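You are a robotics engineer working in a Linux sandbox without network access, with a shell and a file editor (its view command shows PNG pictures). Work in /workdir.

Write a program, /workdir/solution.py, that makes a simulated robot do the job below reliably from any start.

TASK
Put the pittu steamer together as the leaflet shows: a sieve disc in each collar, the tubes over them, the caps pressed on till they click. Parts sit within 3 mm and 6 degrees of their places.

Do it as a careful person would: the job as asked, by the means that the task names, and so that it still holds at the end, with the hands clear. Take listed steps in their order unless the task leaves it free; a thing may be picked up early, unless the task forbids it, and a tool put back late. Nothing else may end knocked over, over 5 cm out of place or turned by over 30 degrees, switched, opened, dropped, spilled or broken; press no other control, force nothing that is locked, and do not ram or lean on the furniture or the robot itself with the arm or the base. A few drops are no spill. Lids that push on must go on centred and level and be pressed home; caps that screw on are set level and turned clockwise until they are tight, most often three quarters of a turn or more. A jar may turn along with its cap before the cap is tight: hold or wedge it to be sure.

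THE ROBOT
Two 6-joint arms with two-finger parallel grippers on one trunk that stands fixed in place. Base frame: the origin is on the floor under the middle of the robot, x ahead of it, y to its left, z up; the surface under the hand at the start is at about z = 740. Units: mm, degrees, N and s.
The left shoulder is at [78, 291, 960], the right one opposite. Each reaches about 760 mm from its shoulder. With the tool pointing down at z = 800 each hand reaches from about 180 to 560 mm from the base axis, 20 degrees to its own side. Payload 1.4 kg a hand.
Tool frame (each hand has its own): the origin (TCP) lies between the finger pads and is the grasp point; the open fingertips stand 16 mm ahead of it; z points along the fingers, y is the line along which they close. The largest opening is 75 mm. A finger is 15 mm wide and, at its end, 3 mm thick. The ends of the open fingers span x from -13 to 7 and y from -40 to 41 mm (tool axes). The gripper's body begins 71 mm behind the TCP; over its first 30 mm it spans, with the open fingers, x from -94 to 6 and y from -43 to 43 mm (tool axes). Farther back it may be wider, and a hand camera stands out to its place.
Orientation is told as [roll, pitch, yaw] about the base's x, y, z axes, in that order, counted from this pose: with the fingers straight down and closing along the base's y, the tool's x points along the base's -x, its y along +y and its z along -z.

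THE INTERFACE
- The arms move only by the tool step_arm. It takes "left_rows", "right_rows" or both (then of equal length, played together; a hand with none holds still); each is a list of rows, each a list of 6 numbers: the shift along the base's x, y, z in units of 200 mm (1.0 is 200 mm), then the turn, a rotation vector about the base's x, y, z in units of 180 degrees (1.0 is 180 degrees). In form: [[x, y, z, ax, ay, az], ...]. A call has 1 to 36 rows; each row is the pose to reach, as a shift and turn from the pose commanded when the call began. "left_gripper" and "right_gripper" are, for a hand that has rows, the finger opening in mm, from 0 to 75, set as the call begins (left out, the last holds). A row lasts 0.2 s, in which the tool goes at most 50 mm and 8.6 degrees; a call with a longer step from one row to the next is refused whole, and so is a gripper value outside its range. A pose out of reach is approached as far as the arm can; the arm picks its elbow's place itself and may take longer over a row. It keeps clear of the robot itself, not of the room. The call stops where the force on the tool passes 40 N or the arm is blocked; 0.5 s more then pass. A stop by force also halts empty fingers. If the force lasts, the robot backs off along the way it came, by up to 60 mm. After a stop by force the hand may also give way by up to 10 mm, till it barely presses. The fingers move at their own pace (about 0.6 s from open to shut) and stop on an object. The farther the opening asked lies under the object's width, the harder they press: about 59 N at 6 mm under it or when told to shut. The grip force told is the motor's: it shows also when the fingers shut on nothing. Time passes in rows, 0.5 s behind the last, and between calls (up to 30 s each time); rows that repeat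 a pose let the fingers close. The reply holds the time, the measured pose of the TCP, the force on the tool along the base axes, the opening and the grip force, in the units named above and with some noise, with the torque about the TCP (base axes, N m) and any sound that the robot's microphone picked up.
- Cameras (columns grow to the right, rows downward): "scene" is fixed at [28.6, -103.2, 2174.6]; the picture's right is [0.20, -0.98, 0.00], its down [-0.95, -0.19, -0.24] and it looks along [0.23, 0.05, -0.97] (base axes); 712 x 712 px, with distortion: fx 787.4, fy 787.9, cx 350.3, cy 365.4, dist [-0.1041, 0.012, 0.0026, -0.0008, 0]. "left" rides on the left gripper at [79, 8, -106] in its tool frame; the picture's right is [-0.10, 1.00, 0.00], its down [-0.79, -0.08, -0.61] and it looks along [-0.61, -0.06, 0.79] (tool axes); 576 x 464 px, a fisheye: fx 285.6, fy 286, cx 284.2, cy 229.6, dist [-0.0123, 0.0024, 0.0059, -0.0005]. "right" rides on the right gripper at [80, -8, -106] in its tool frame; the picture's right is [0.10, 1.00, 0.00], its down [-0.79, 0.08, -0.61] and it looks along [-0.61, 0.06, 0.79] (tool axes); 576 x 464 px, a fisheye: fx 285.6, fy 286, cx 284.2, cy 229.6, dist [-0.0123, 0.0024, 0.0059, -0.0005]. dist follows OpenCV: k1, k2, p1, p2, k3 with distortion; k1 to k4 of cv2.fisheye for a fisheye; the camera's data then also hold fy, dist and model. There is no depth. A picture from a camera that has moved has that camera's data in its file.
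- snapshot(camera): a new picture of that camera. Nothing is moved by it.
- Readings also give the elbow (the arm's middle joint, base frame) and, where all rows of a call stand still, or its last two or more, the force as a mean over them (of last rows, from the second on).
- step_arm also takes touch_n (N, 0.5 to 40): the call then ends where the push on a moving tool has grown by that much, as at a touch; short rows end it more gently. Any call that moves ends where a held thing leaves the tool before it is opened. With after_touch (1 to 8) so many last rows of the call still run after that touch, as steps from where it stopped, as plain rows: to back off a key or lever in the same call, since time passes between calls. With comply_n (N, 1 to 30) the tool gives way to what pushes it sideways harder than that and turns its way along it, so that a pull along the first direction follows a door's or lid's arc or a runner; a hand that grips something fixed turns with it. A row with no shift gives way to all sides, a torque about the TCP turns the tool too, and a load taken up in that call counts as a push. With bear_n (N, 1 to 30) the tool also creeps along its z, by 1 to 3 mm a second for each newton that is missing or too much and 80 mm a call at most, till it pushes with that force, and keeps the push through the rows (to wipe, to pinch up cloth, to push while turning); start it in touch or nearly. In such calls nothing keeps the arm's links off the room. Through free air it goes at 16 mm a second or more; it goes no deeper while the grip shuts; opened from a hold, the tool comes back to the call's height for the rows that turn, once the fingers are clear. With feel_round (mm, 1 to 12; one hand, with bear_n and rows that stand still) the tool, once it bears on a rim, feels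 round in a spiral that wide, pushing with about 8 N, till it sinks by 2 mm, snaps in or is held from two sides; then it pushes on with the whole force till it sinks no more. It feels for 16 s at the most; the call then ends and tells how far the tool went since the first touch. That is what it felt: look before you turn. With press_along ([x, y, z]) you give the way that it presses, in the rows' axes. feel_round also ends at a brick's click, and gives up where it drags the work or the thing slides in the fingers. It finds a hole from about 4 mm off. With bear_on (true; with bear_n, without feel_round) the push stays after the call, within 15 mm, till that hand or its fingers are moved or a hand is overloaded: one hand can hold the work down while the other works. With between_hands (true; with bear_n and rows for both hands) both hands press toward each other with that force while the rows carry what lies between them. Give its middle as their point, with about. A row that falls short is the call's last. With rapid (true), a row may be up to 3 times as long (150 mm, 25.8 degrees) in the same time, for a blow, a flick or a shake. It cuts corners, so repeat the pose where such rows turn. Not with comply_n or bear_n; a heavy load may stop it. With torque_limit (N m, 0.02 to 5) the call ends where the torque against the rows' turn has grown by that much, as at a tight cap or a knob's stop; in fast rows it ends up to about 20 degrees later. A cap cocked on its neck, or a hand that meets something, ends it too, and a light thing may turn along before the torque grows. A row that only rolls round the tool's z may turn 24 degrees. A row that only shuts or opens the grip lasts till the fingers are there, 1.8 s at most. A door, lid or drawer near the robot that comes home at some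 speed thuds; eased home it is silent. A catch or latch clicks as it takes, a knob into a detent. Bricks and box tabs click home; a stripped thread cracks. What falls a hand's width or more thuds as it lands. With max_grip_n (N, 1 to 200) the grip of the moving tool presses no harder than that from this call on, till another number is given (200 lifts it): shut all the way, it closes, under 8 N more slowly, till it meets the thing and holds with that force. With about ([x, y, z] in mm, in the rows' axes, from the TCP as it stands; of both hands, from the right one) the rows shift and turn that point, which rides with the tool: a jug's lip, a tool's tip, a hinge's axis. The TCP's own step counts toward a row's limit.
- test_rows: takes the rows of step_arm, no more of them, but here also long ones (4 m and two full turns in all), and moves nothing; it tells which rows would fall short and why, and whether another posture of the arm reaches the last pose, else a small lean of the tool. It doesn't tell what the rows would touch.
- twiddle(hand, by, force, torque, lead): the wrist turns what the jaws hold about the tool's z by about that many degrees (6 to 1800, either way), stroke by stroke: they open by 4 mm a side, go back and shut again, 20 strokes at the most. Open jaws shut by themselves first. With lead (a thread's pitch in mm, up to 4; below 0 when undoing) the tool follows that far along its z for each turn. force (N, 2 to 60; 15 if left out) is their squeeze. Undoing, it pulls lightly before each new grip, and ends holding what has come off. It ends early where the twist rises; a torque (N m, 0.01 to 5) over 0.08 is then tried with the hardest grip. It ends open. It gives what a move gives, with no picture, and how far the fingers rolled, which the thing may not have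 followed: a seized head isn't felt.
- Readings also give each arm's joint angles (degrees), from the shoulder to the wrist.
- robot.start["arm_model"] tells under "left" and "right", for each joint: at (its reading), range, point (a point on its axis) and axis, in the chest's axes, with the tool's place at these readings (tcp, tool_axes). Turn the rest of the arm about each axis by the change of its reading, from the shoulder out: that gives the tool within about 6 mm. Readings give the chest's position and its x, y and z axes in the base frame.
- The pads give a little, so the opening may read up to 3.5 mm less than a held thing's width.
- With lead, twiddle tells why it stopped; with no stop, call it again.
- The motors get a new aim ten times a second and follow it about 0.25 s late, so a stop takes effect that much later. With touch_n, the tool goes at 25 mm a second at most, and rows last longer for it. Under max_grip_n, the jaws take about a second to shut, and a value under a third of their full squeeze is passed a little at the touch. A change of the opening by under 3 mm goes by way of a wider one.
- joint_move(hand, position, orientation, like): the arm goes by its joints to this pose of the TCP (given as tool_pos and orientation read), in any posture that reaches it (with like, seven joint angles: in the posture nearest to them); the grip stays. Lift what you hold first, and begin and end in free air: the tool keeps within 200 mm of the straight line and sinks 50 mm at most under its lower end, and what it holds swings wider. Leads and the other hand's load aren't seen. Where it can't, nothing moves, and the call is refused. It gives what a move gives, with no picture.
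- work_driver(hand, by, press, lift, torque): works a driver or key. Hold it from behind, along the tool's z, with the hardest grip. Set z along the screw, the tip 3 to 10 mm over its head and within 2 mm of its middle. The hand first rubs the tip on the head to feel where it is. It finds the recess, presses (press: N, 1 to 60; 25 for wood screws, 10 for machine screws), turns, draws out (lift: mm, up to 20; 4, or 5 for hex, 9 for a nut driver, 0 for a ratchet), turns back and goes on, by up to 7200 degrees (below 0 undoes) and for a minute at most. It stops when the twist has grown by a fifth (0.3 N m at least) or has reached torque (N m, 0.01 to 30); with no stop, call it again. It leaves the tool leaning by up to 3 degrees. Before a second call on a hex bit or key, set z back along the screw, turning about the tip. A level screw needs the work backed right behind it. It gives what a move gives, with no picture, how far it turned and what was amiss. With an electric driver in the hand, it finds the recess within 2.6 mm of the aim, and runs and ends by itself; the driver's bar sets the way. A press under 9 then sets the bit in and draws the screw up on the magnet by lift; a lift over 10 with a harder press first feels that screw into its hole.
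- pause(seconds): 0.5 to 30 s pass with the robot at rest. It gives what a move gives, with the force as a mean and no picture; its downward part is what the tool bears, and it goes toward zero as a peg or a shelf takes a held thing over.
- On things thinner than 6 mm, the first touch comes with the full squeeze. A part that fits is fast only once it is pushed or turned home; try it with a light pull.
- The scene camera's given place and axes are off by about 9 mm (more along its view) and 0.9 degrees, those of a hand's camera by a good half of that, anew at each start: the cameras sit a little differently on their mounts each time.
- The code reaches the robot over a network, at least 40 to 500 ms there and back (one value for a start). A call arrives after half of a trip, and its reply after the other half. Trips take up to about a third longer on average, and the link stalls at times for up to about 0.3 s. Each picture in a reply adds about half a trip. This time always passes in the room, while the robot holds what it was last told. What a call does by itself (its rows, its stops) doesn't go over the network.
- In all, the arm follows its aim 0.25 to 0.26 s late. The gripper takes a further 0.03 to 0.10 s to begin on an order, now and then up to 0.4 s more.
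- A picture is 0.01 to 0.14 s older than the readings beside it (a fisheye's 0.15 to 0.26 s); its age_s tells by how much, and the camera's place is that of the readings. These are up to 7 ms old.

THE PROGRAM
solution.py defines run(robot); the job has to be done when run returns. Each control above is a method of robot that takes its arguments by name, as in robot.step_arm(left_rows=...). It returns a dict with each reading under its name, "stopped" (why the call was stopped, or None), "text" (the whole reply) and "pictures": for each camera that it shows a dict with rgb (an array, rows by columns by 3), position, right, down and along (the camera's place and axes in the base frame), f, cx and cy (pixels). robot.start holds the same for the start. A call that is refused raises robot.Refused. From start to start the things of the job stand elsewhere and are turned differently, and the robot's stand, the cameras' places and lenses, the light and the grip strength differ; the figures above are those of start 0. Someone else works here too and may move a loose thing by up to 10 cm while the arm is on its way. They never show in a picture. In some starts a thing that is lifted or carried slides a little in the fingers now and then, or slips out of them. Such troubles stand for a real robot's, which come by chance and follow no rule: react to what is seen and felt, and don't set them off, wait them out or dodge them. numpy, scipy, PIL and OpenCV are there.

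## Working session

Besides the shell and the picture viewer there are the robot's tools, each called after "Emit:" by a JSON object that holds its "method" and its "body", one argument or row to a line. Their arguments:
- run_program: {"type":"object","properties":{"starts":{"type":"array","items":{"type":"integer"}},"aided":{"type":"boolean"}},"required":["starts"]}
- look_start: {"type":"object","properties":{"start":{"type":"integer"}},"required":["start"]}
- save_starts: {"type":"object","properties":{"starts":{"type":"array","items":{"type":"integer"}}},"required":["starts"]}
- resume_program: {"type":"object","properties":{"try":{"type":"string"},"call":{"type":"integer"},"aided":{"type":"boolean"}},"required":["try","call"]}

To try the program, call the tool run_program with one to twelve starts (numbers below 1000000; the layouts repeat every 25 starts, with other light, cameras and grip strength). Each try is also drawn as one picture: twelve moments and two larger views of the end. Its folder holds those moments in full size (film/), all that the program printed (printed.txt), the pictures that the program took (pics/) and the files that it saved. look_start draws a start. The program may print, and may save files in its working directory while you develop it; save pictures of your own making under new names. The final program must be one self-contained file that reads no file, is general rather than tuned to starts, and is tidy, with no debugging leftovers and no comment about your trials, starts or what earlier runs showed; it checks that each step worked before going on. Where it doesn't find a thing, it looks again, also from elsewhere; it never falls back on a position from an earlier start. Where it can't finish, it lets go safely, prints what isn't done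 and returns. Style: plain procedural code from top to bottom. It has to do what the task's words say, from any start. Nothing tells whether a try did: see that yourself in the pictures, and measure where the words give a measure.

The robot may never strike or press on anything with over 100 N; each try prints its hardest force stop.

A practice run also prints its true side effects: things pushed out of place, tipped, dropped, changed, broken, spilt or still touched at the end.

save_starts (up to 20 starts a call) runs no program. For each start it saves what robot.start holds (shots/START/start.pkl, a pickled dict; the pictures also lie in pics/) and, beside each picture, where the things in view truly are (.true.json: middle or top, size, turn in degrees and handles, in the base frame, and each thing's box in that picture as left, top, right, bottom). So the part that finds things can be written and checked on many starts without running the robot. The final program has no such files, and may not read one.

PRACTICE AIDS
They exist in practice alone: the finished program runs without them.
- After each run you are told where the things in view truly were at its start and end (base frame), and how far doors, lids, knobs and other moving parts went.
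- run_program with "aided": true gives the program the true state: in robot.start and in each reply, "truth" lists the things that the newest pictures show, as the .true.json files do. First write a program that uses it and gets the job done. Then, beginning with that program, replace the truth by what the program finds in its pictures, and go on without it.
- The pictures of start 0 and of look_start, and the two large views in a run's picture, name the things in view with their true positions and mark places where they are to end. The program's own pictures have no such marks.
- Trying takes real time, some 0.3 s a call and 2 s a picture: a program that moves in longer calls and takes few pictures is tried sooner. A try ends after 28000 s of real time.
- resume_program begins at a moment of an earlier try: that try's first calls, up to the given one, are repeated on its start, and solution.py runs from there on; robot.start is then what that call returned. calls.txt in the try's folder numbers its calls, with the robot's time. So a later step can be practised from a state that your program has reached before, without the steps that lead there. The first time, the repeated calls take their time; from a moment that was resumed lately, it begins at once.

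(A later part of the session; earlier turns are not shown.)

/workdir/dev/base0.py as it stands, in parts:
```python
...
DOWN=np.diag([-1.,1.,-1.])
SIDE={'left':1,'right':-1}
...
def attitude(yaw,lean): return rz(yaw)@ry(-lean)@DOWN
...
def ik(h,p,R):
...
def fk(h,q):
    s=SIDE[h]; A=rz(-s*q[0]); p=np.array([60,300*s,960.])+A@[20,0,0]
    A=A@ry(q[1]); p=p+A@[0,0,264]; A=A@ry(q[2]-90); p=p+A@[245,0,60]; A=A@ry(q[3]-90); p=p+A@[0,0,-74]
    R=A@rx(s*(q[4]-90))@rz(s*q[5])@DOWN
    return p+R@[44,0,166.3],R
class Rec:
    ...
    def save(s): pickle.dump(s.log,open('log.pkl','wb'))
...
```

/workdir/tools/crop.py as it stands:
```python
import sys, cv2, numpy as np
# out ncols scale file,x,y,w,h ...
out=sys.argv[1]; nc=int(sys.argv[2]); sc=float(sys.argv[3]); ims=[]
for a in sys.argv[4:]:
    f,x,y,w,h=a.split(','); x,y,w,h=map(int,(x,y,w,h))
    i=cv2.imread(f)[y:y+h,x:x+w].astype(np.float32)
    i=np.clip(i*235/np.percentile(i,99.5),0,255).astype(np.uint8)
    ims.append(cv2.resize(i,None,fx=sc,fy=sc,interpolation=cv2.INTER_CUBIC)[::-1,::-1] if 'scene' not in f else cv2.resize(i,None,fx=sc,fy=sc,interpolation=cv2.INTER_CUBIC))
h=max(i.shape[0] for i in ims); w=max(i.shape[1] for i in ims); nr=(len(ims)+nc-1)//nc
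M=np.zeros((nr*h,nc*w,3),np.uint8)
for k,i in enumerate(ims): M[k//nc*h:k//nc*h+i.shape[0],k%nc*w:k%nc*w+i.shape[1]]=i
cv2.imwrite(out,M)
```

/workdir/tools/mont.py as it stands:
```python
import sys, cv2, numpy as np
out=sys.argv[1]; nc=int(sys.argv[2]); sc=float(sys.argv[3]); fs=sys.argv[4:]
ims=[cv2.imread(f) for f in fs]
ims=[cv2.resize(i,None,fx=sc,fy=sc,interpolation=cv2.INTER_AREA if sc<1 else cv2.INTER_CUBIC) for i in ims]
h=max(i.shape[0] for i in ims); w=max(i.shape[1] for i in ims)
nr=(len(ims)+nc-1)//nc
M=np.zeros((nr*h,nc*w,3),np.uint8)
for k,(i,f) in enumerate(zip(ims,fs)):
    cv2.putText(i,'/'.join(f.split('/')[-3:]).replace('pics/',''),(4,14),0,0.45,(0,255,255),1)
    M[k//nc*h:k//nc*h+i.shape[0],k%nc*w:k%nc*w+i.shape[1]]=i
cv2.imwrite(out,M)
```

```bash
cd /workdir/dev; cat > cam0.py <<'E'
from base0 import *
import json
from scipy.optimize import least_squares
def cam_pose(c): return np.array(c['position'],float), Rot.from_matrix(np.array([c['right'],c['down'],c['along']],float).T).as_matrix()
def proj(c,X):
    x,y,z=X[...,0],X[...,1],X[...,2]; k=c['dist']
    if c['model']=='fisheye':
        r=np.hypot(x,y)+1e-9; t=np.arctan2(r,z); t2=t*t; s=t*(1+t2*(k[0]+t2*(k[1]+t2*(k[2]+t2*k[3]))))/r
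        u,v=x*s,y*s
    else:
        a,b=x/z,y/z; r2=a*a+b*b; s=1+r2*(k[0]+r2*(k[1]+r2*k[4]))
        u=a*s+2*k[2]*a*b+k[3]*(r2+2*a*a); v=b*s+k[2]*(r2+2*b*b)+2*k[3]*a*b
    return np.stack([c['f']*u+c['cx'],c['fy']*v+c['cy']],-1)
def ring(r,z,n=60):
    a=np.arange(n)*2*np.pi/n; return np.c_[r*np.cos(a),r*np.sin(a),np.full(n,float(z))]
E
python3 - <<'E'
from cam0 import *
SH={'sieve disc':[(20.5,0),(20.5,2),(6,22)],'tube cap':[(29.5,0),(29.5,13),(10,30)],'three-collar lid':[(92,10),(92,12)],'steaming tube':[(29.5,1),(30,25),(30,90),(27,125)],'steamer pot':[(80,0),(95.5,40),(87,82)]}
for h in SIDE:
  out=[]
  for s in range(40):
    S=pickle.load(open(f'../shots/{s}/start.pkl','rb')); c=S['pictures'][h]; p,R=cam_pose(c)
    T=[t for t in json.load(open(f'../shots/{s}/pics/000_{h}.true.json'))['things'] if 'box' in t and t['name'] in SH]
    def res(x):
        R2=Rot.from_rotvec(x[3:],degrees=True).as_matrix()@R; o=[]
        for t in T:
            P=np.vstack([ring(*a) for a in SH[t['name']]])+[*t['centre'][:2],740]
            u=proj(c,(P-p-x[:3])@R2); o+=list(np.r_[u.min(0),u.max(0)]-t['box'])
        return np.r_[o,x[:3]/30]
    f=least_squares(res,np.zeros(6),loss='soft_l1'); f=least_squares(res,f.x,loss='cauchy',f_scale=.7)
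    print(h,s,len(T),f.x,np.median(abs(f.fun)).round(2),S[h+'_joint angles']); out.append(f.x)
  print(np.mean(out,0),np.std(out,0))
E
```

```text
left 0 11 [-18.5  -7.8 -15.9   1.4  -4.4   1.2] 1.22 [28.0, 10.4, 0.0, 93.2, 75.7, 89.0, 27.7]
left 1 11 [ 0.4 11.8 -5.1 -1.1 -4.  -0.7] 0.79 [-31.9, 6.3, 0.0, 99.0, 74.8, 89.7, -31.1]
left 2 11 [-0.2 -6.3 -1.9 -0.3 -1.8  0.1] 1.76 [9.3, 4.1, 0.0, 100.9, 74.5, 90.9, 9.0]
left 3 11 [ -3.6  -0.7 -12.    1.4   1.1   3.5] 1.16 [33.7, 19.3, 0.0, 81.4, 77.9, 88.8, 32.9]
left 4 10 [-4.5  2.4  1.6 -0.7 -1.6 -1.8] 0.89 [31.3, 15.4, 0.0, 87.4, 76.7, 90.0, 30.3]
left 5 11 [ 2.3 -0.2  3.6  3.7 -0.1  0.1] 1.11 [45.0, 17.9, 0.0, 83.4, 77.6, 91.1, 44.2]
left 6 10 [ 3.7  5.9  1.6  0.7 -0.8 -2. ] 0.88 [33.4, 19.2, 0.0, 82.2, 77.6, 89.7, 32.6]
left 7 11 [ 16.  -11.9  -0.9  -2.4   4.2   2.3] 0.45 [-30.7, 6.3, 0.0, 98.9, 76.9, 90.0, -30.0]
left 8 11 [-4.5 -8.1  9.6  1.5 -0.8 -0.2] 1.1 [30.0, 13.0, 0.0, 90.2, 76.1, 89.0, 29.3]
left 9 11 [-13.7  -6.3  -6.5  -1.   -2.6   1.9] 0.61 [28.1, 10.3, 0.0, 93.9, 75.1, 89.0, 27.5]
left 10 10 [-6.9  3.3  2.9 -1.5 -0.6 -3.3] 0.39 [33.8, 19.9, 0.0, 80.9, 78.4, 89.4, 32.9]
left 11 9 [ 0.  -0.7 -2.1 -0.6 -1.9  0.9] 0.4 [25.9, 6.7, 0.0, 97.9, 75.0, 88.9, 25.4]
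left 12 11 [-16.   -9.6  -9.7  -1.8  -4.5  -0.5] 0.76 [44.0, 16.1, 0.0, 86.5, 76.5, 88.9, 43.2]
left 13 10 [ 9.3 -6.9 -2.5  2.9  0.9 -0. ] 0.59 [40.5, 9.5, 0.0, 83.1, 86.3, 89.0, 39.6]
left 14 10 [-5.8  2.7 -1.  -0.2  1.  -1.5] 0.66 [-31.6, 6.3, 0.0, 99.3, 75.5, 90.5, -30.7]
left 15 11 [ 2.8 -4.5 -3.  -1.7  2.3 -0.2] 0.5 [13.4, 10.5, 0.0, 82.1, 86.3, 89.8, 12.9]
left 16 11 [-11.2   0.9  -3.6  -2.8  -3.2   0.9] 0.95 [45.6, 19.5, 0.0, 81.7, 78.0, 90.8, 44.8]
left 17 11 [ 3.3  1.3 -0.2  2.  -0.6 -2.5] 0.72 [28.4, 11.1, 0.0, 85.6, 82.4, 89.7, 27.6]
left 18 10 [-0.7  1.2  9.1 -0.2  1.   0.5] 0.64 [43.4, 14.7, 0.0, 87.9, 76.5, 88.7, 42.3]
left 19 10 [-7.4 -0.2 -5.1 -3.5 -0.6  1.9] 0.84 [46.1, 20.9, 0.0, 74.5, 83.5, 90.8, 45.3]
left 20 11 [-12.2 -12.  -15.3  -2.   -2.7   4. ] 0.48 [27.3, 10.0, 0.0, 86.7, 82.9, 88.8, 26.8]
left 21 11 [ 5.1 -6.   7.   0.1  1.7 -1.2] 1.16 [14.1, 10.4, 0.0, 93.7, 74.9, 90.9, 13.5]
left 22 11 [-3.3 -3.  -5.3 -0.7 -0.9  2.3] 0.81 [28.8, 12.3, 0.0, 85.8, 81.4, 90.5, 28.3]
left 23 11 [-7.7 -3.5  6.1 -0.4 -0.6  0.3] 1.01 [29.5, 12.4, 0.0, 91.2, 75.7, 90.3, 28.7]
left 24 11 [  6.  -11.1   3.5   2.2   2.5   4.2] 0.77 [28.3, 10.7, 0.0, 93.1, 75.2, 89.7, 27.5]
left 25 11 [-16.7  -6.   -3.4   1.4  -4.    1.7] 0.94 [24.9, 5.6, 0.0, 94.2, 79.7, 89.0, 24.6]
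left 26 11 [ 21.9  12.5 -13.8  -1.4  -1.8  -1.8] 1.02 [-31.8, 6.2, 0.0, 98.5, 75.4, 90.5, -31.0]
left 27 11 [  8.2 -12.6   8.6  -0.1   0.   -1. ] 2.46 [9.8, 4.7, 0.0, 100.4, 74.5, 90.9, 9.4]
left 28 11 [-9.2 -5.7 -9.8  1.2  0.2  4. ] 1.2 [31.7, 16.3, 0.0, 85.8, 76.9, 90.0, 31.1]
left 29 10 [ 4.   3.7 -3.3 -1.4 -0.3 -1.6] 0.47 [28.8, 10.9, 0.0, 92.9, 75.5, 88.8, 27.9]
left 30 11 [10.2 -5.6 -4.1  4.3  1.   1.1] 1.11 [42.9, 13.7, 0.0, 88.8, 76.4, 88.7, 42.1]
left 31 11 [19.5 -1.4  9.7  2.1  2.9 -1.7] 0.76 [-30.0, 5.7, 0.0, 100.1, 75.2, 90.7, -29.4]
left 32 11 [12.5 -2.7  6.9 -2.8  5.2  2.9] 0.47 [-30.4, 5.7, 0.0, 94.5, 81.1, 90.0, -29.8]
left 33 11 [-16.9   1.   -6.   -0.1  -3.1   0.2] 1.15 [28.7, 11.8, 0.0, 83.7, 83.9, 90.0, 28.1]
left 34 11 [-7.3  2.5  2.8 -1.2 -1.5  2. ] 0.97 [27.2, 9.9, 0.0, 82.7, 86.5, 89.0, 26.8]
left 35 10 [ 4.4  6.  -6.2 -0.4  0.4 -3.6] 0.56 [28.8, 11.5, 0.0, 92.1, 75.9, 90.8, 28.1]
left 36 9 [ 4.  -5.3 -8.2 -0.9 -1.4  0.4] 0.62 [28.2, 10.6, 0.0, 85.3, 83.5, 88.7, 27.4]
left 37 11 [ 1.  -9.2 13.1 -1.8 -1.1  0.3] 0.93 [42.7, 13.5, 0.0, 89.9, 75.8, 88.8, 41.8]
left 38 9 [ 3.4 -4.9 -3.1  2.6  1.  -0. ] 0.66 [29.1, 11.6, 0.0, 92.0, 75.6, 89.5, 28.2]
left 39 9 [ 9.4 -1.3 -7.3 -0.8  1.2 -2.4] 0.9 [-31.5, 6.3, 0.0, 99.4, 75.6, 90.9, -30.7]
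[-0.5 -2.5 -1.7 -0.1 -0.5  0.3] [9.7 5.9 7.1 1.8 2.2 2. ]
right 0 11 [ 3.5 -3.5 -1.2 -0.7  1.7 -0.8] 1.08 [33.1, 18.5, 0.0, 83.1, 77.4, 90.6, 32.1]
right 1 10 [17.3  6.8 14.2  2.   5.4  2.1] 0.51 [-34.8, 5.8, 0.0, 100.0, 74.8, 89.8, -34.0]
right 2 9 [ 3.7 -0.3 -9.6  0.   0.2  3.1] 0.32 [-19.4, 7.4, 0.0, 98.8, 75.7, 91.0, -18.6]
right 3 11 [13.4 -5.4 10.3  2.5  4.  -2.2] 0.8 [28.3, 10.8, 0.0, 91.4, 75.5, 91.1, 28.0]
right 4 10 [13.   3.5  1.9 -1.   4.2  1.7] 0.51 [-30.4, 5.7, 0.0, 94.9, 80.3, 89.5, -29.7]
right 5 10 [  1.2  -0.8 -18.5   0.3  -2.    2.2] 0.62 [26.0, 7.9, 0.0, 86.6, 85.0, 89.0, 25.4]
right 6 10 [  7.8   2.2 -12.1  -0.8  -0.6  -2.5] 0.52 [-36.3, 5.9, 0.0, 91.8, 82.6, 89.6, -35.6]
right 7 10 [-9.7 -4.2  5.3  0.4  0.3  2.7] 0.47 [-35.6, 5.0, 0.0, 91.6, 83.8, 90.7, -34.7]
right 8 10 [18.1  3.4 -7.4  0.7  3.3 -0.6] 0.74 [-30.5, 5.6, 0.0, 100.6, 75.1, 91.1, -29.5]
right 9 10 [ 3.1  1.2 -1.5  0.6  1.2 -1. ] 0.39 [-33.0, 6.8, 0.0, 88.8, 84.8, 89.7, -32.1]
right 10 10 [16.4 -5.2 -0.6 -0.8  4.8  3.2] 0.66 [16.6, 14.0, 0.0, 88.9, 76.3, 90.2, 16.0]
right 11 10 [  5.7   3.9 -17.1   1.1   0.1  -2.6] 0.58 [-26.7, 6.5, 0.0, 92.4, 81.9, 90.1, -25.9]
right 12 10 [11.9  3.9 -7.   2.8  1.1 -2.2] 0.5 [-39.8, 5.5, 0.0, 99.9, 76.0, 90.0, -38.9]
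right 13 11 [-6.5 -2.4  9.8  2.  -0.9 -1.2] 0.57 [-33.9, 5.8, 0.0, 99.6, 75.5, 90.6, -33.2]
right 14 10 [-6.5 -3.   3.7 -0.7 -1.  -0.7] 0.29 [-34.9, 5.5, 0.0, 99.8, 76.2, 89.9, -33.9]
right 15 9 [ 19.8   4.8 -18.9   1.6   0.6  -0.3] 0.66 [-21.6, 6.7, 0.0, 98.7, 76.1, 90.7, -20.7]
right 16 11 [ -1.   -7.9 -12.   -0.2  -0.   -0.5] 0.82 [11.8, 7.7, 0.0, 89.8, 82.0, 89.5, 11.2]
right 17 10 [-8.8  6.6  0.5  0.9  0.5 -3.1] 0.53 [-35.1, 5.7, 0.0, 88.5, 86.1, 90.6, -34.2]
right 18 10 [ 3.2 -2.4 -3.  -1.9  1.2  5.1] 0.54 [-42.7, 5.0, 0.0, 100.6, 75.5, 90.0, -42.1]
right 19 9 [18.4 14.8  2.8  2.9  3.1  1.6] 0.39 [-48.8, 3.9, 0.0, 101.6, 75.1, 90.3, -48.0]
right 20 10 [-6.1  8.5  5.5 -0.5  2.7 -0.8] 0.42 [-32.1, 5.5, 0.0, 93.9, 81.6, 90.1, -31.4]
right 21 10 [18.  15.4 -3.6  1.   6.2 -1.9] 0.6 [-24.3, 6.7, 0.0, 100.2, 74.9, 91.4, -23.3]
right 22 11 [13.6  0.8  1.3 -0.   3.5  2.6] 0.52 [-36.5, 6.2, 0.0, 99.3, 75.9, 90.4, -35.8]
right 23 10 [ 1.6 -4.  -0.7  1.3  1.3  2.2] 0.32 [-29.8, 6.3, 0.0, 99.2, 76.1, 90.9, -29.1]
right 24 10 [ 8.6 13.2  1.1 -1.1  2.1 -1.1] 0.4 [-35.0, 5.6, 0.0, 95.2, 80.5, 90.2, -34.1]
right 25 11 [ 4.2  4.2  0.4  2.7  1.9 -1.1] 1.07 [-30.0, 6.5, 0.0, 98.9, 76.1, 90.1, -29.2]
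right 26 9 [18.1  7.7 10.4  1.6  5.3  2.5] 0.27 [-34.7, 5.6, 0.0, 100.4, 75.8, 91.0, -33.9]
right 27 9 [ 7.  -3.5 -7.4  0.2  0.1  3.2] 0.49 [-19.4, 7.3, 0.0, 98.9, 75.6, 91.0, -18.6]
right 28 11 [  6.7  -6.6 -10.5   2.2   1.1  -1.2] 1.01 [29.0, 11.5, 0.0, 92.0, 75.5, 90.3, 28.3]
right 29 10 [10.3 10.  10.6 -0.8  4.   1.3] 0.31 [-30.3, 5.5, 0.0, 100.4, 75.5, 90.5, -29.7]
right 30 10 [ 8.4 -8.7 -6.2  1.1 -0.9  2.2] 0.63 [-40.5, 5.7, 0.0, 99.6, 76.2, 90.8, -39.6]
right 31 10 [ 4.3  0.2 -7.2 -0.7 -1.4 -1.8] 0.4 [-36.7, 6.2, 0.0, 99.3, 75.4, 90.2, -36.0]
right 32 10 [-10.7  -1.1   1.1  -0.4  -0.4   2.3] 0.5 [-35.8, 5.5, 0.0, 100.3, 75.0, 90.5, -34.9]
right 33 10 [15.9  4.7  1.6  0.4  2.1 -0.4] 0.53 [-30.8, 6.7, 0.0, 91.5, 82.9, 89.9, -29.9]
right 34 9 [ 3.  -1.3  4.8  0.6  1.  -0.7] 0.36 [-32.7, 5.8, 0.0, 99.9, 76.2, 90.7, -31.9]
right 35 9 [21.7  0.2 -4.8  3.7  3.7  2.8] 0.42 [-36.3, 5.4, 0.0, 100.3, 76.0, 91.0, -35.4]
right 36 10 [ 0.6 -0.7 -1.5  0.4  0.2 -3. ] 0.89 [-27.0, 6.9, 0.0, 98.5, 76.4, 91.0, -26.1]
right 37 10 [ 7.4  8.2  5.8  2.4  1.5 -1.8] 0.49 [-39.4, 4.8, 0.0, 100.8, 75.0, 90.2, -38.5]
right 38 10 [ 2.  -4.  -0.3  1.   0.1 -1.6] 0.4 [-33.7, 5.3, 0.0, 93.5, 81.5, 90.7, -32.9]
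right 39 10 [-8.3 -5.  -1.1 -0.4 -1.1 -0.4] 0.44 [-35.5, 6.5, 0.0, 98.9, 75.9, 90.3, -34.5]
[ 6.3  1.4 -1.5  0.7  1.5  0.2] [8.9 6.  7.8 1.3 2.  2.1]
```

```bash
cd /workdir; cat >> dev/base0.py <<'E'
def jm(robot,h,p,R,wait=.7):
    r=robot.joint_move(hand=h,position=[float(x) for x in p],orientation=[float(x) for x in Rot.from_matrix(R@DOWN).as_euler('xyz',degrees=True)])
    if wait: r=robot.pause(seconds=wait)
    return r
E
cat > dev/e3.py <<'E'
def run(robot):
    robot=Rec(robot)
    jm(robot,'right',[330,-250,1000],attitude(20,10))
    jm(robot,'left',[430,130,1040],attitude(-30,0))
    for p,y,l in [([400,-30,1090],70,40),([420,0,1050],75,45)]:
        print(ik('right',np.array(p),attitude(y,l)))
        try: jm(robot,'right',p,attitude(y,l)); robot.snapshot(camera='right')
        except robot.Refused as e: print(e)
    jm(robot,'right',[400,-40,1090],attitude(70,40))
    for y in [-10,20,50,75,-60,-90]:
        try: jm(robot,'left',[430,130,1040],attitude(y,0)); robot.snapshot(camera='right')
        except robot.Refused as e: print(e)
    jm(robot,'right',[330,-250,1000],attitude(20,10))
    jm(robot,'left',[430,250,1000],attitude(0,0))
    for w in [75,55,30,12,0]:
        r=robot.step_arm(left_rows=[[0]*6]*5,left_gripper=w,right_rows=[[0]*6]*5,right_gripper=w); print(r['left_gripper_width'],r['right_gripper_width'],r['left_grip_force'],r['t']); robot.snapshot(camera='left'); robot.snapshot(camera='right')
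    r=robot.test_rows(left_rows=[[2,0,0,0,0,0]]); print(r['text'], r.keys())
    r=robot.test_rows(left_rows=[[-1.2,0,-1,0,0,0]]); print(r['text'])
    r=robot.test_rows(left_rows=[[0,0,0,0,0,0]]); print(r['text'])
    robot.save()
E
cat dev/base0.py dev/e3.py > solution.py
```

```text
(no output)
```

Emit:
{"method": "run_program", "body": {
  "starts": [3],
  "aided": true
}}

```text
start 3: the program crashed; ended at 3 s after 3 calls; force stops 0; side effects: none; picture: runs/006_start3/film.png
truly, at the start (base frame, mm): steamer pot middle [504.0, -51.0, 781.0], turned 84.0 degrees; three-collar lid middle [481.0, 332.0, 753.0], turned 95.0 degrees; sieve disc middle [295.0, 159.0, 751.0], turned -50.0 degrees; steaming tube middle [520.0, -250.0, 802.0], turned -14.0 degrees; sieve disc middle [283.0, -8.0, 751.0], turned -178.0 degrees; steaming tube middle [421.0, -309.0, 802.0], turned 1.0 degrees; sieve disc middle [495.0, 169.0, 751.0], turned 121.0 degrees; steaming tube middle [535.0, -366.0, 802.0], turned -111.0 degrees; tube cap middle [335.0, -103.0, 755.0], turned 163.0 degrees; tube cap middle [427.0, -220.0, 755.0], turned -111.0 degrees; tube cap middle [298.0, -298.0, 755.0], turned 26.0 degrees; leaflet middle [734.0, 14.0, 873.0], turned -93.0 degrees
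truly, at the end (base frame, mm): steamer pot middle [504.0, -51.0, 781.0], turned 84.0 degrees; three-collar lid middle [481.0, 332.0, 753.0], turned 95.0 degrees; sieve disc middle [295.0, 159.0, 751.0], turned -50.0 degrees; steaming tube middle [520.0, -250.0, 802.0], turned -14.0 degrees; sieve disc middle [283.0, -8.0, 751.0], turned -178.0 degrees; steaming tube middle [421.0, -309.0, 802.0], turned 1.0 degrees; sieve disc middle [495.0, 169.0, 751.0], turned 121.0 degrees; steaming tube middle [535.0, -366.0, 802.0], turned -111.0 degrees; tube cap middle [335.0, -103.0, 755.0], turned 163.0 degrees; tube cap middle [427.0, -220.0, 755.0], turned -111.0 degrees; tube cap middle [298.0, -298.0, 755.0], turned 26.0 degrees; wide pierced sleeve middle [445.0, -545.0, 778.0], turned -90.0 degrees; stove wick middle [310.0, -624.0, 774.0], turned -90.0 degrees; stove wick middle [350.0, -624.0, 774.0], turned -90.0 degrees; leaflet middle [734.0, 14.0, 873.0], turned -93.0 degrees
Traceback (most recent call last):
  File "solution.py", line 52, in run
    jm(robot,'left',[430,130,1040],attitude(-30,0))
    ~~^^^^^^^^^^^^^^^^^^^^^^^^^^^^^^^^^^^^^^^^^^^^^
  File "solution.py", line 46, in jm
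    r=robot.joint_move(hand=h,position=[float(x) for x in p],orientation=[float(x) for x in Rot.from_matrix(R@DOWN).as_euler('xyz',degrees=True)])
  File "solution.py", line 31, in f
    r=getattr(s.r,n)(**k)
Refused: it found no way there; nothing moved
```

```bash
cd /workdir; R=$(ls -d runs/* | tail -1); ls $R/pics | grep png; python3 tools/mont.py view/a.png 3 1.1 $(ls $R/pics/*right.png | tail -n +2 | head -9)
```

```text
000_left.png
000_right.png
000_scene.pngTraceback (most recent call last):
  File "/workdir/tools/mont.py", line 5, in <module>
    h=max(i.shape[0] for i in ims); w=max(i.shape[1] for i in ims)
ValueError: max() iterable argument is empty
```

View /workdir/view/a.png

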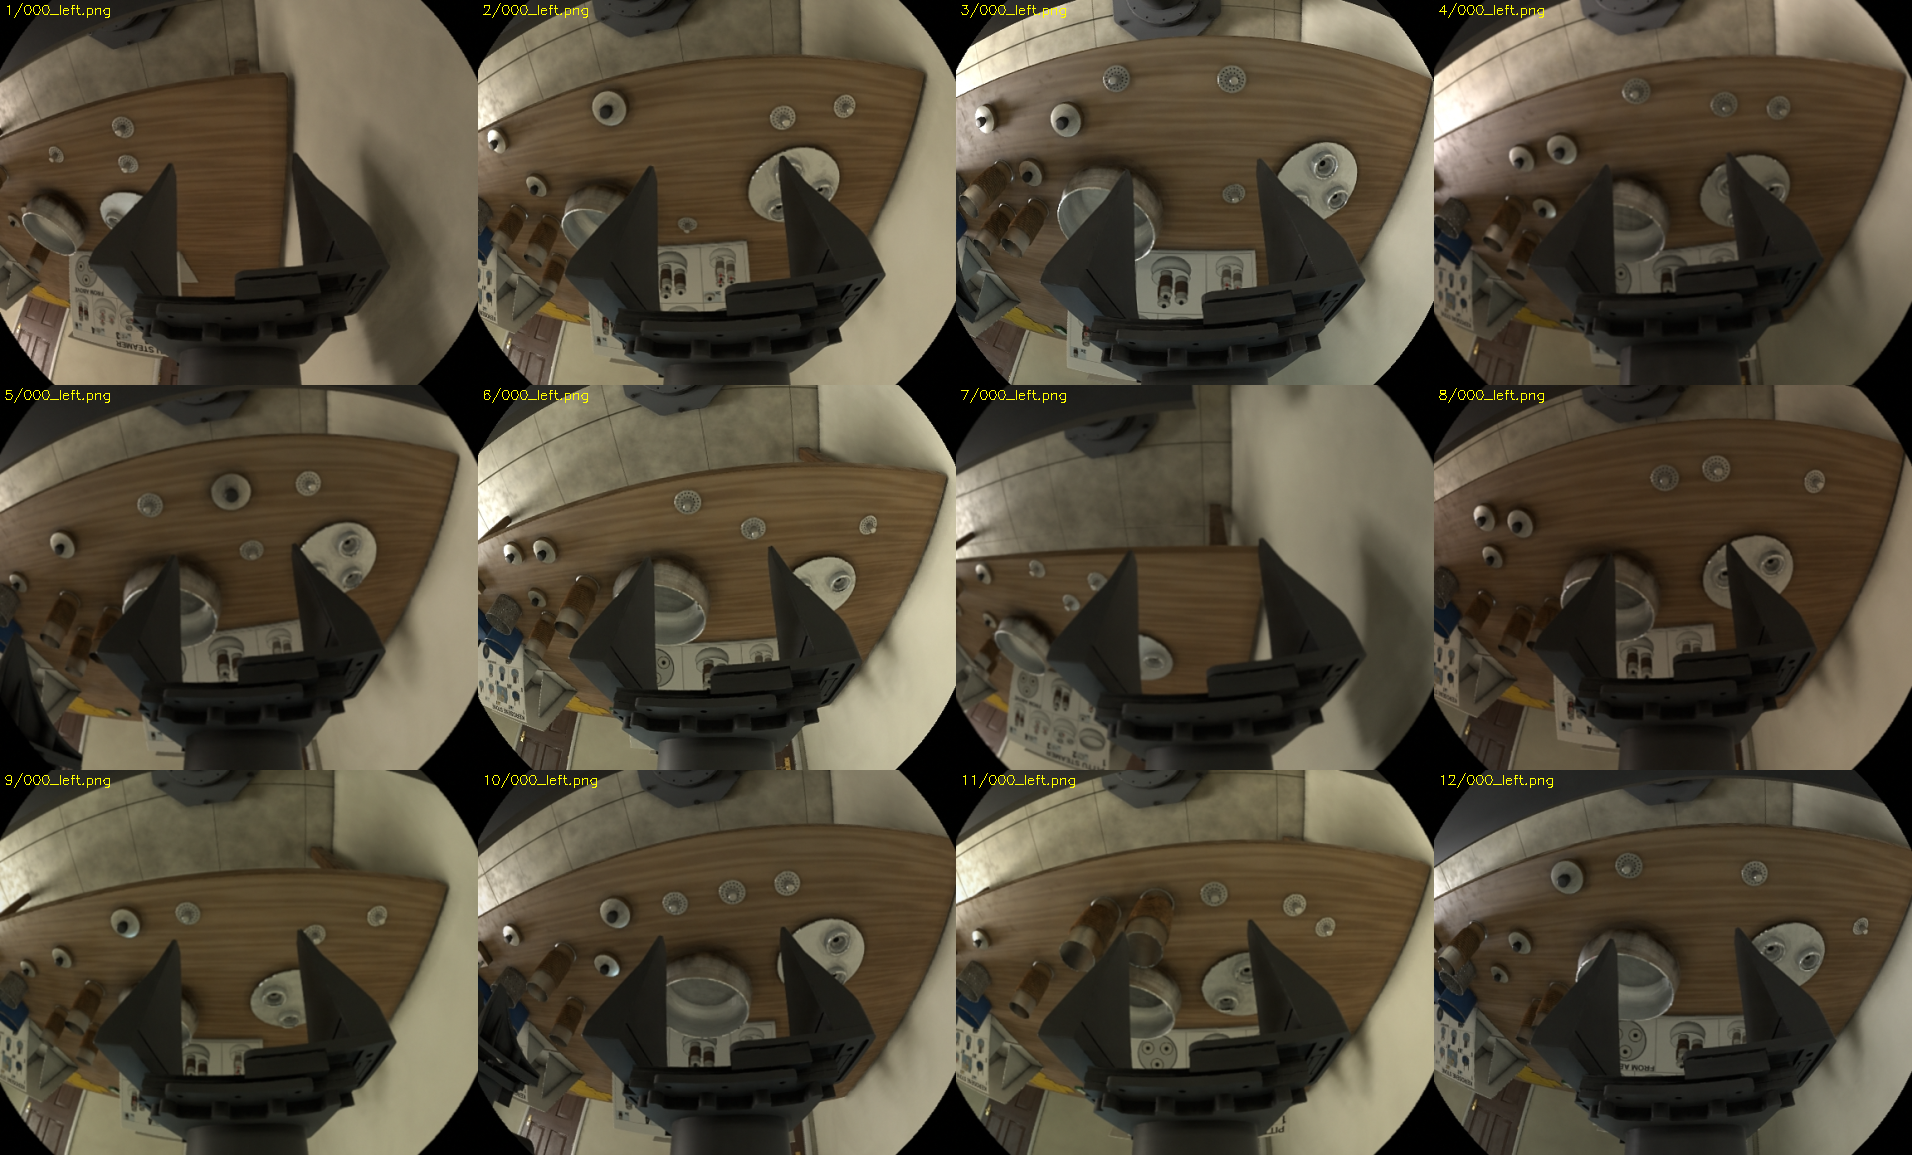

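```bash
cd /workdir/dev; python3 - <<'E'
from base0 import *
print(ik('left',np.array([430,130,1040]),attitude(-30,0)))
for y in [-90,-60,-30,0,30,60,80]: print(y,ik('left',np.array([360,130,980]),attitude(y,0)))
for p,y,l in [([340,-40,1030],60,35),([350,-10,1000],65,45),([330,-30,1000],60,40)]: print(ik('right',np.array(p),attitude(y,l)))
E
cd ..; sed -i 's/\[430,130,1040\]/[360,130,980]/g; s/\[(\[400,-30,1090\],70,40),(\[420,0,1050\],75,45)\]/[([340,-40,1030],60,35),([350,-10,1000],65,45)]/; s/\[400,-40,1090\],attitude(70,40)/[330,-40,1000],attitude(60,40)/; s/\[430,250,1000\],attitude(0,0)/[400,250,980],attitude(0,15)/' dev/e3.py; cat dev/base0.py dev/e3.py > solution.py
```

```text
None
-90 [ 35.5  21.5  78.9  79.6  90.  -54.5]
-60 [ 32.9  25.1  73.8  81.1  90.  -27.1]
-30 [29.6 26.5 71.8 81.7 90.  -0.4]
0 [26.3 25.2 73.7 81.1 90.  26.3]
30 [23.6 21.6 78.8 79.6 90.  53.6]
60 [22.3 16.7 85.4 77.9 90.  82.3]
80 [ 22.4  13.2  89.8  77.   90.  102.4]
[ 39.8   3.2  93.8  49.7  78.6 -16.8]
[ 39.9   2.  106.4  29.5  72.5 -18.4]
[ 41.5  -1.4 107.5  35.4  78.2 -14.4]
```

Emit:
{"method": "run_program", "body": {
  "starts": [3],
  "aided": true
}}

```text
start 3: the program ran to its end; ended at 46 s after 52 calls; force stops 0; side effects: none; picture: runs/007_start3/film.png
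truly, at the start (base frame, mm): steamer pot middle [504.0, -51.0, 781.0], turned 84.0 degrees; three-collar lid middle [481.0, 332.0, 753.0], turned 95.0 degrees; sieve disc middle [295.0, 159.0, 751.0], turned -50.0 degrees; steaming tube middle [520.0, -250.0, 802.0], turned -14.0 degrees; sieve disc middle [283.0, -8.0, 751.0], turned -178.0 degrees; steaming tube middle [421.0, -309.0, 802.0], turned 1.0 degrees; sieve disc middle [495.0, 169.0, 751.0], turned 121.0 degrees; steaming tube middle [535.0, -366.0, 802.0], turned -111.0 degrees; tube cap middle [335.0, -103.0, 755.0], turned 163.0 degrees; tube cap middle [427.0, -220.0, 755.0], turned -111.0 degrees; tube cap middle [298.0, -298.0, 755.0], turned 26.0 degrees; leaflet middle [734.0, 14.0, 873.0], turned -93.0 degrees
truly, at the end (base frame, mm): steamer pot middle [504.0, -51.0, 781.0], turned 84.0 degrees; three-collar lid middle [481.0, 332.0, 753.0], turned 95.0 degrees; sieve disc middle [295.0, 159.0, 751.0], turned -50.0 degrees; steaming tube middle [520.0, -250.0, 802.0], turned -14.0 degrees; sieve disc middle [283.0, -8.0, 751.0], turned -178.0 degrees; steaming tube middle [421.0, -309.0, 802.0], turned 1.0 degrees; sieve disc middle [495.0, 169.0, 751.0], turned 121.0 degrees; steaming tube middle [535.0, -366.0, 802.0], turned -111.0 degrees; tube cap middle [335.0, -103.0, 755.0], turned 163.0 degrees; tube cap middle [427.0, -220.0, 755.0], turned -111.0 degrees; tube cap middle [298.0, -298.0, 755.0], turned 26.0 degrees; wide pierced sleeve middle [445.0, -545.0, 778.0], turned -90.0 degrees; leaflet middle [734.0, 14.0, 873.0], turned -93.0 degrees; stove wick middle [350.0, -624.0, 774.0], turned -90.0 degrees
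[ 39.8   3.2  93.8  49.7  78.6 -16.8]
[ 39.9   2.  106.4  29.5  72.5 -18.4]
75.1 74.9 0.2 34.9
55.1 55.0 0.1 37.2
30.0 30.3 0.1 39.8
12.1 12.1 0.0 42.0
0.0 0.1 43.7 44.6
left hand would fall short: row 1 (row 1: joint 4 at its end (1 is at the shoulder); short by 258.0 mm and 0.0 degrees; no clear posture reaches the last pose from here) dict_keys(['stopped', 'text', 'left hand would fall short', 'truth', 'pictures'])
left hand would fall short: row 1 (row 1: the arm would meet the robot's body; short by 115.0 mm and 0.0 degrees; no clear posture reaches the last pose from here)
every row is in reach
```

```bash
cd /workdir; R=$(ls -d runs/* | tail -1); ls $R/pics | grep png; python3 tools/mont.py view/a.png 3 1.1 $(ls $R/pics/*right.png | tail -n +2 | head -9)
```

```text
000_left.png
000_right.png
000_scene.png
008_right.png
011_right.png
017_right.png
020_right.png
024_right.png
027_right.png
031_right.png
034_right.png
042_left.png
043_right.png
045_left.png
046_right.png
048_left.png
049_right.png
052_left.png
053_right.png
055_left.png
056_right.png
```

```bash
cd /workdir; P=runs/007_start3/pics; python3 tools/crop.py view/a.png 3 1.1 $(for i in 008 011 017 020 024 027 031 034; do echo $P/${i}_right.png,0,0,576,464; done); python3 tools/crop.py view/b.png 3 1.1 $(for i in 042 045 048 052 055; do echo $P/${i}_left.png,0,0,576,464; done) $P/056_right.png,0,0,576,464
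```

```text
(no output)
```

View /workdir/view/a.png

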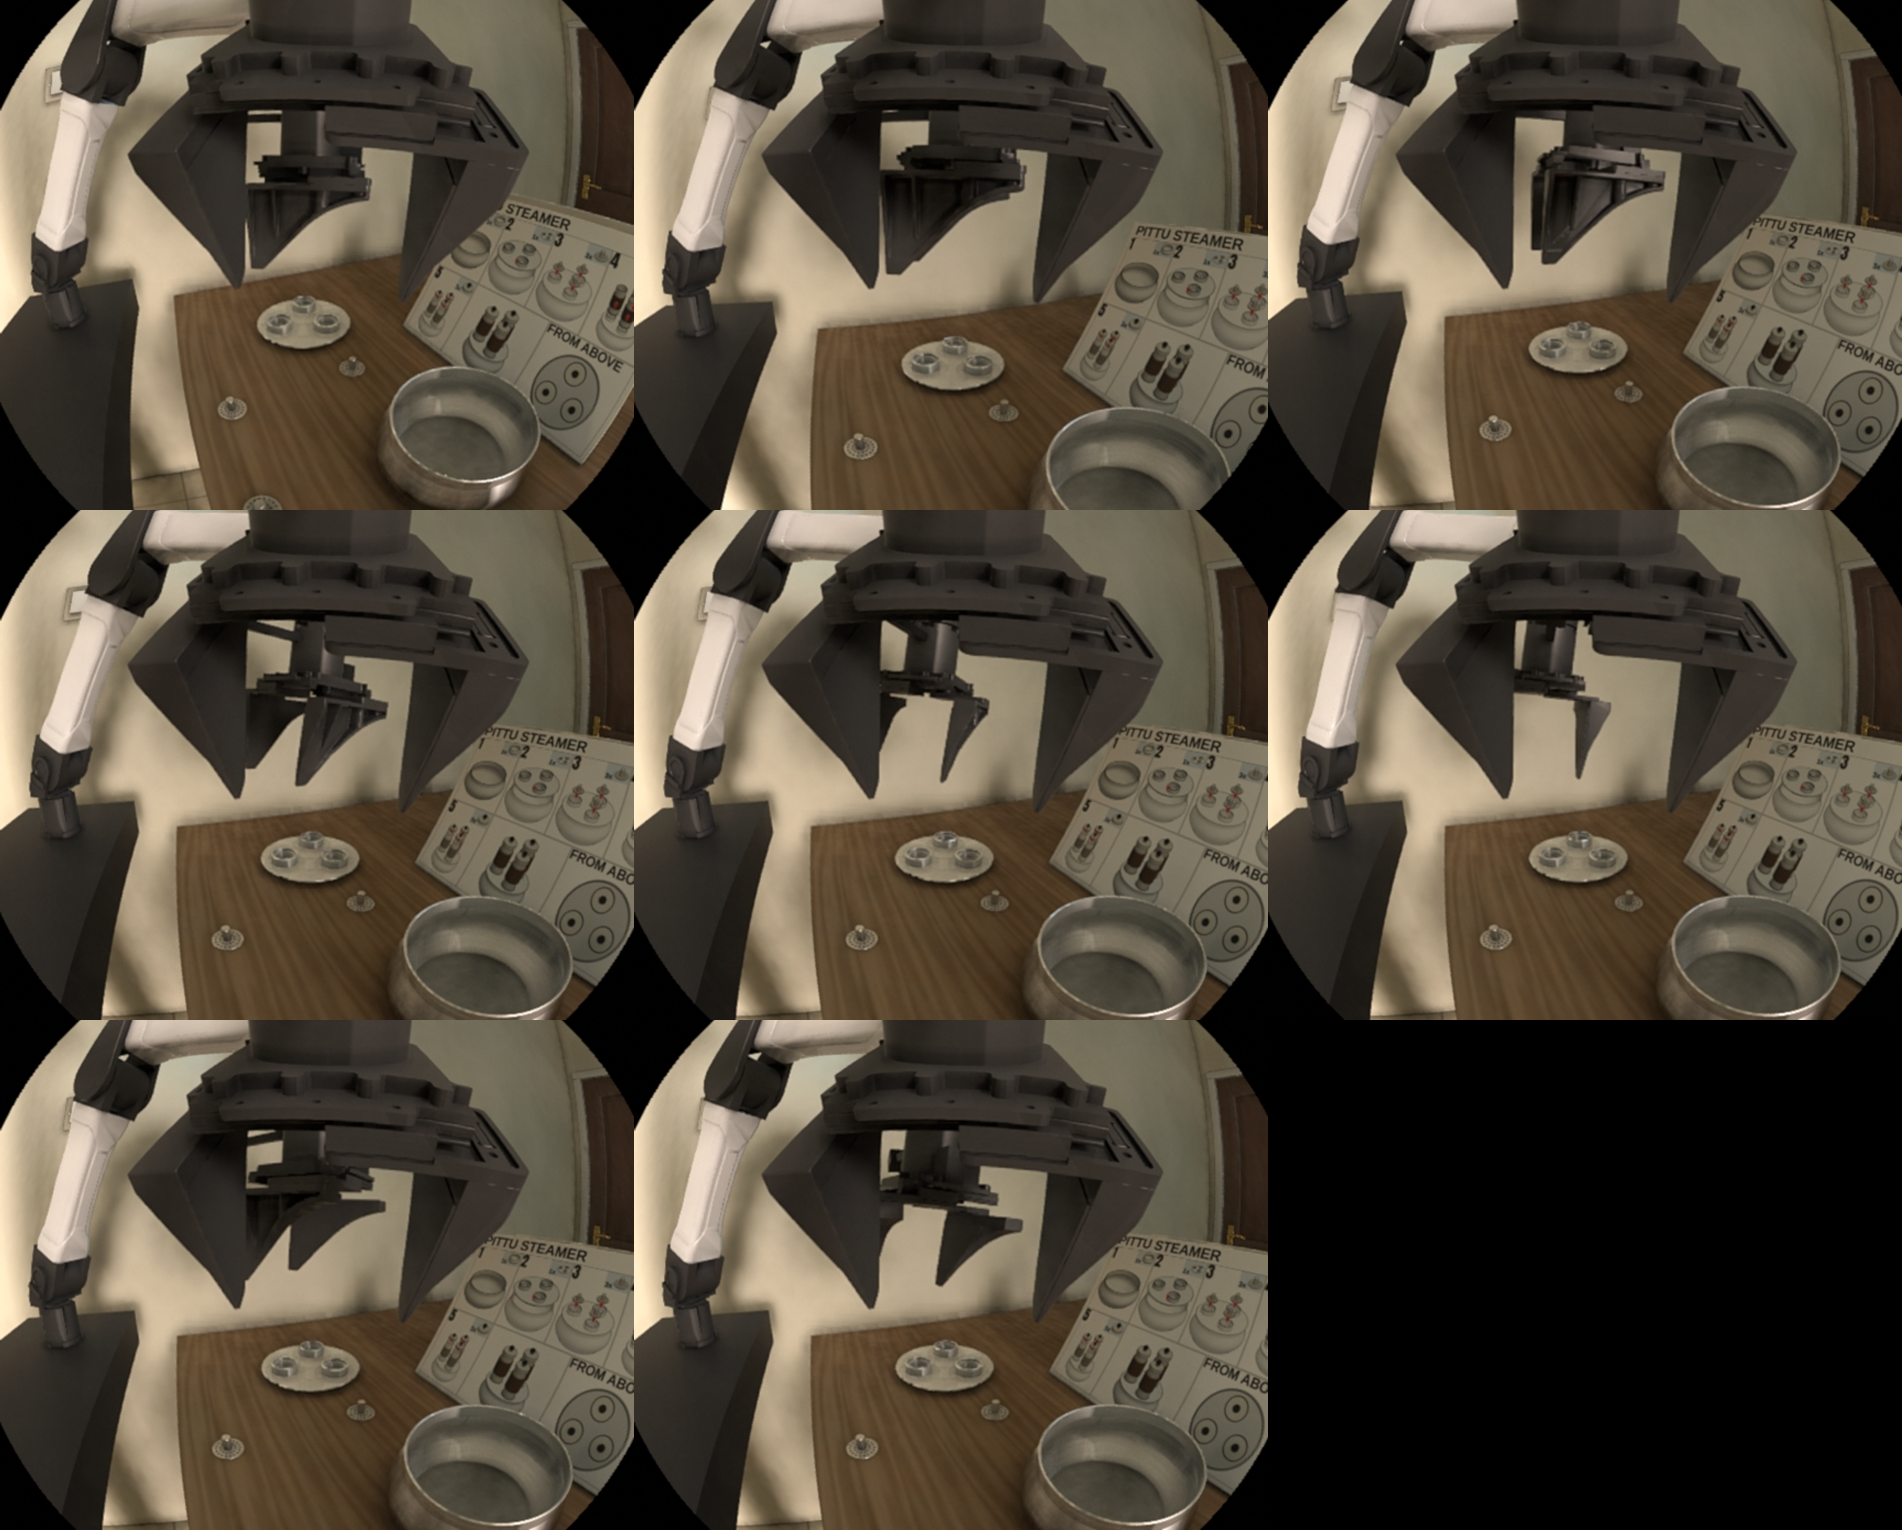

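View /workdir/view/b.png

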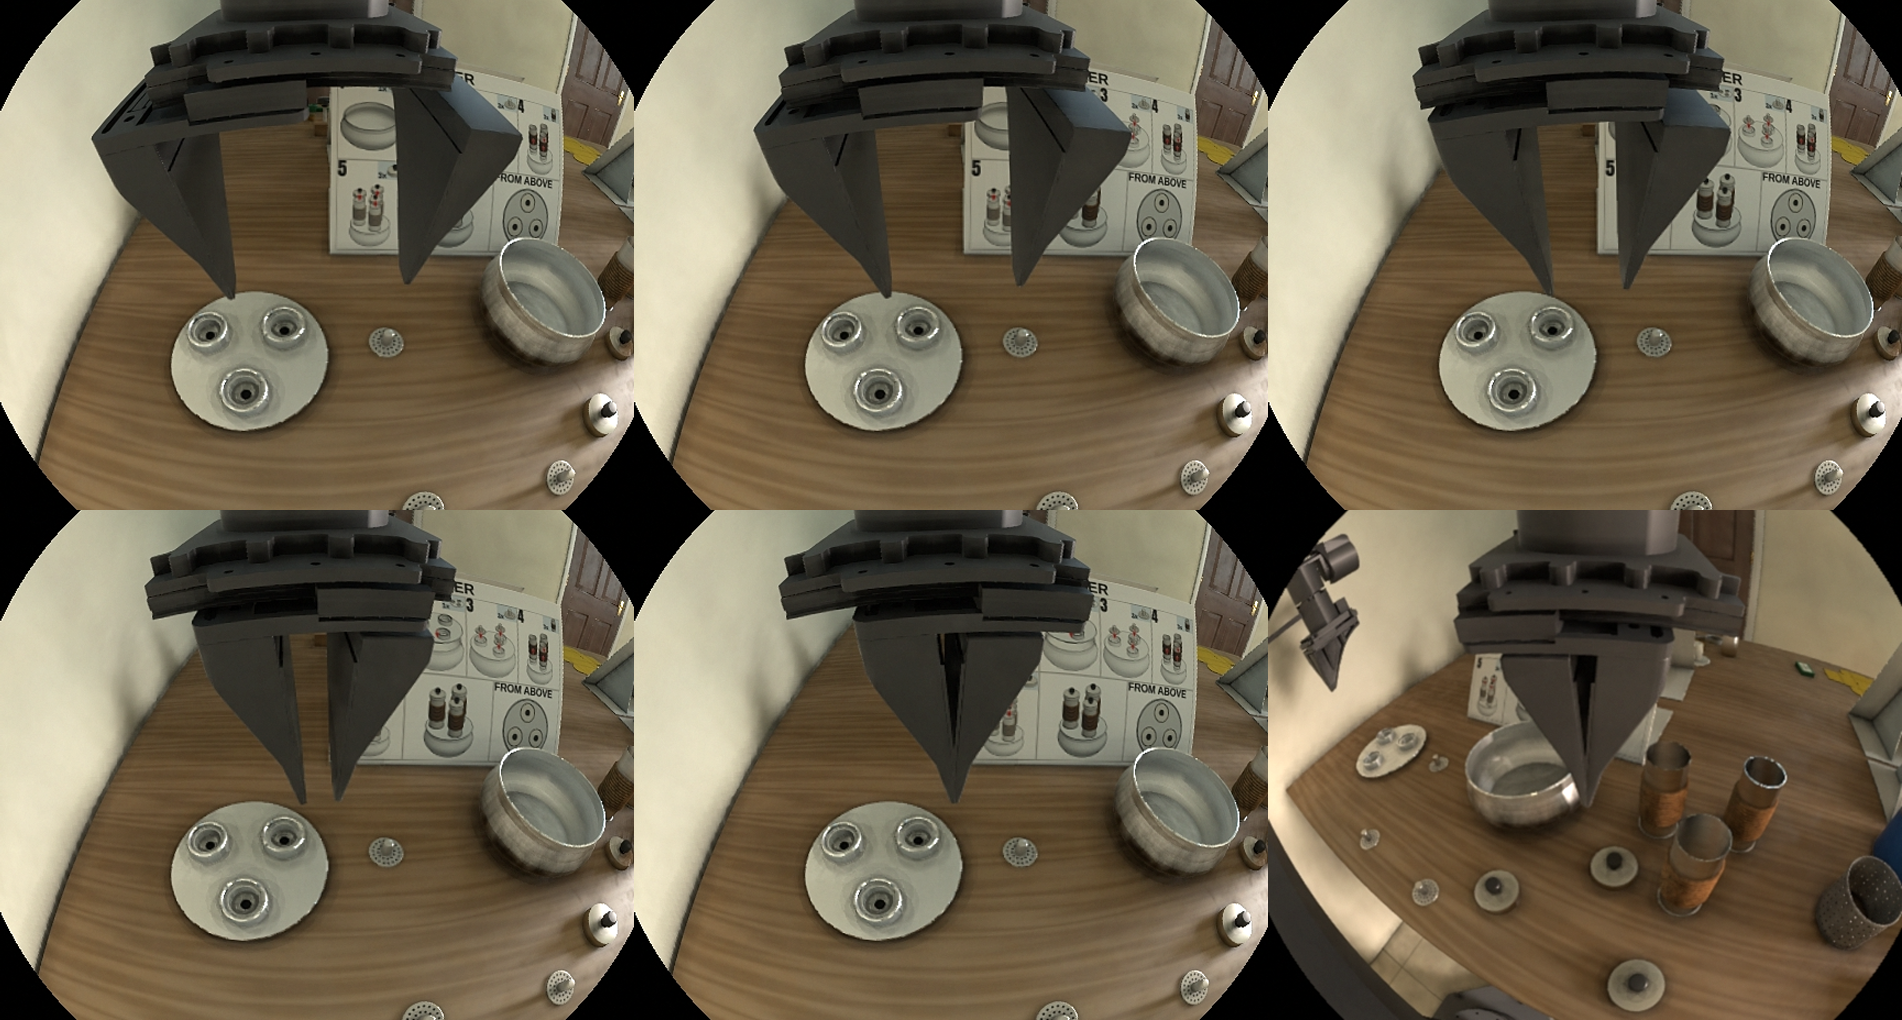

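```bash
cd /workdir; cat > dev/e4.py <<'E'
def run(robot):
    robot=Rec(robot); rng=np.random.default_rng(int(robot.start['left_tool_pos'][1]*10))
    cmd={}
    for h in ['left','right']:
        p,R=np.array([340,230.*SIDE[h],990]),attitude(-15*SIDE[h],15); jm(robot,h,p,R,0); cmd[h]=ik(h,p,R)
    def move(tg):
        n=int(max(max(np.abs(tg[h]-cmd[h]).max()/4,np.abs((tg[h]-cmd[h])[1:4].sum())/4) for h in tg))+3; k={}
        for h in tg:
            p0,R0=fk(h,cmd[h]); rows=[]
            for i in list(range(1,n+1))+[n]*4:
                p,R=fk(h,cmd[h]+(tg[h]-cmd[h])*i/n); rows.append([float(x) for x in [*((p-p0)/200),*(Rot.from_matrix(R@R0.T).as_rotvec(degrees=True)/180)]])
            k[h+'_rows']=rows; cmd[h]=tg[h]
        r=robot.step_arm(**k); print(r['t'],r['stopped'],[cmd[h]-np.delete(r[h+'_joint angles'],2) for h in cmd])
    for i in range(14):
        tg={}
        for h in cmd:
            s=SIDE[h]
            while True:
                p=np.array([rng.uniform(300,540),s*rng.uniform(110,340),rng.uniform(930,1040)]); az=np.degrees(np.arctan2(p[1]-300*s,p[0]-60))
                yaw=az+rng.uniform(-40,40); lean=rng.uniform(0,40)
                if not -60<s*yaw<10: continue
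                q=ik(h,p,attitude(yaw,lean))
                if q is not None and q[1]>0 and 30<q[2]<125 and abs(q[3])<83 and np.abs(q-cmd[h]).max()<90: break
            tg[h]=q
        move(tg); robot.snapshot(camera='left'); robot.snapshot(camera='right')
    robot.save()
E
cat dev/base0.py dev/e4.py > solution.py
```

```text
(no output)
```

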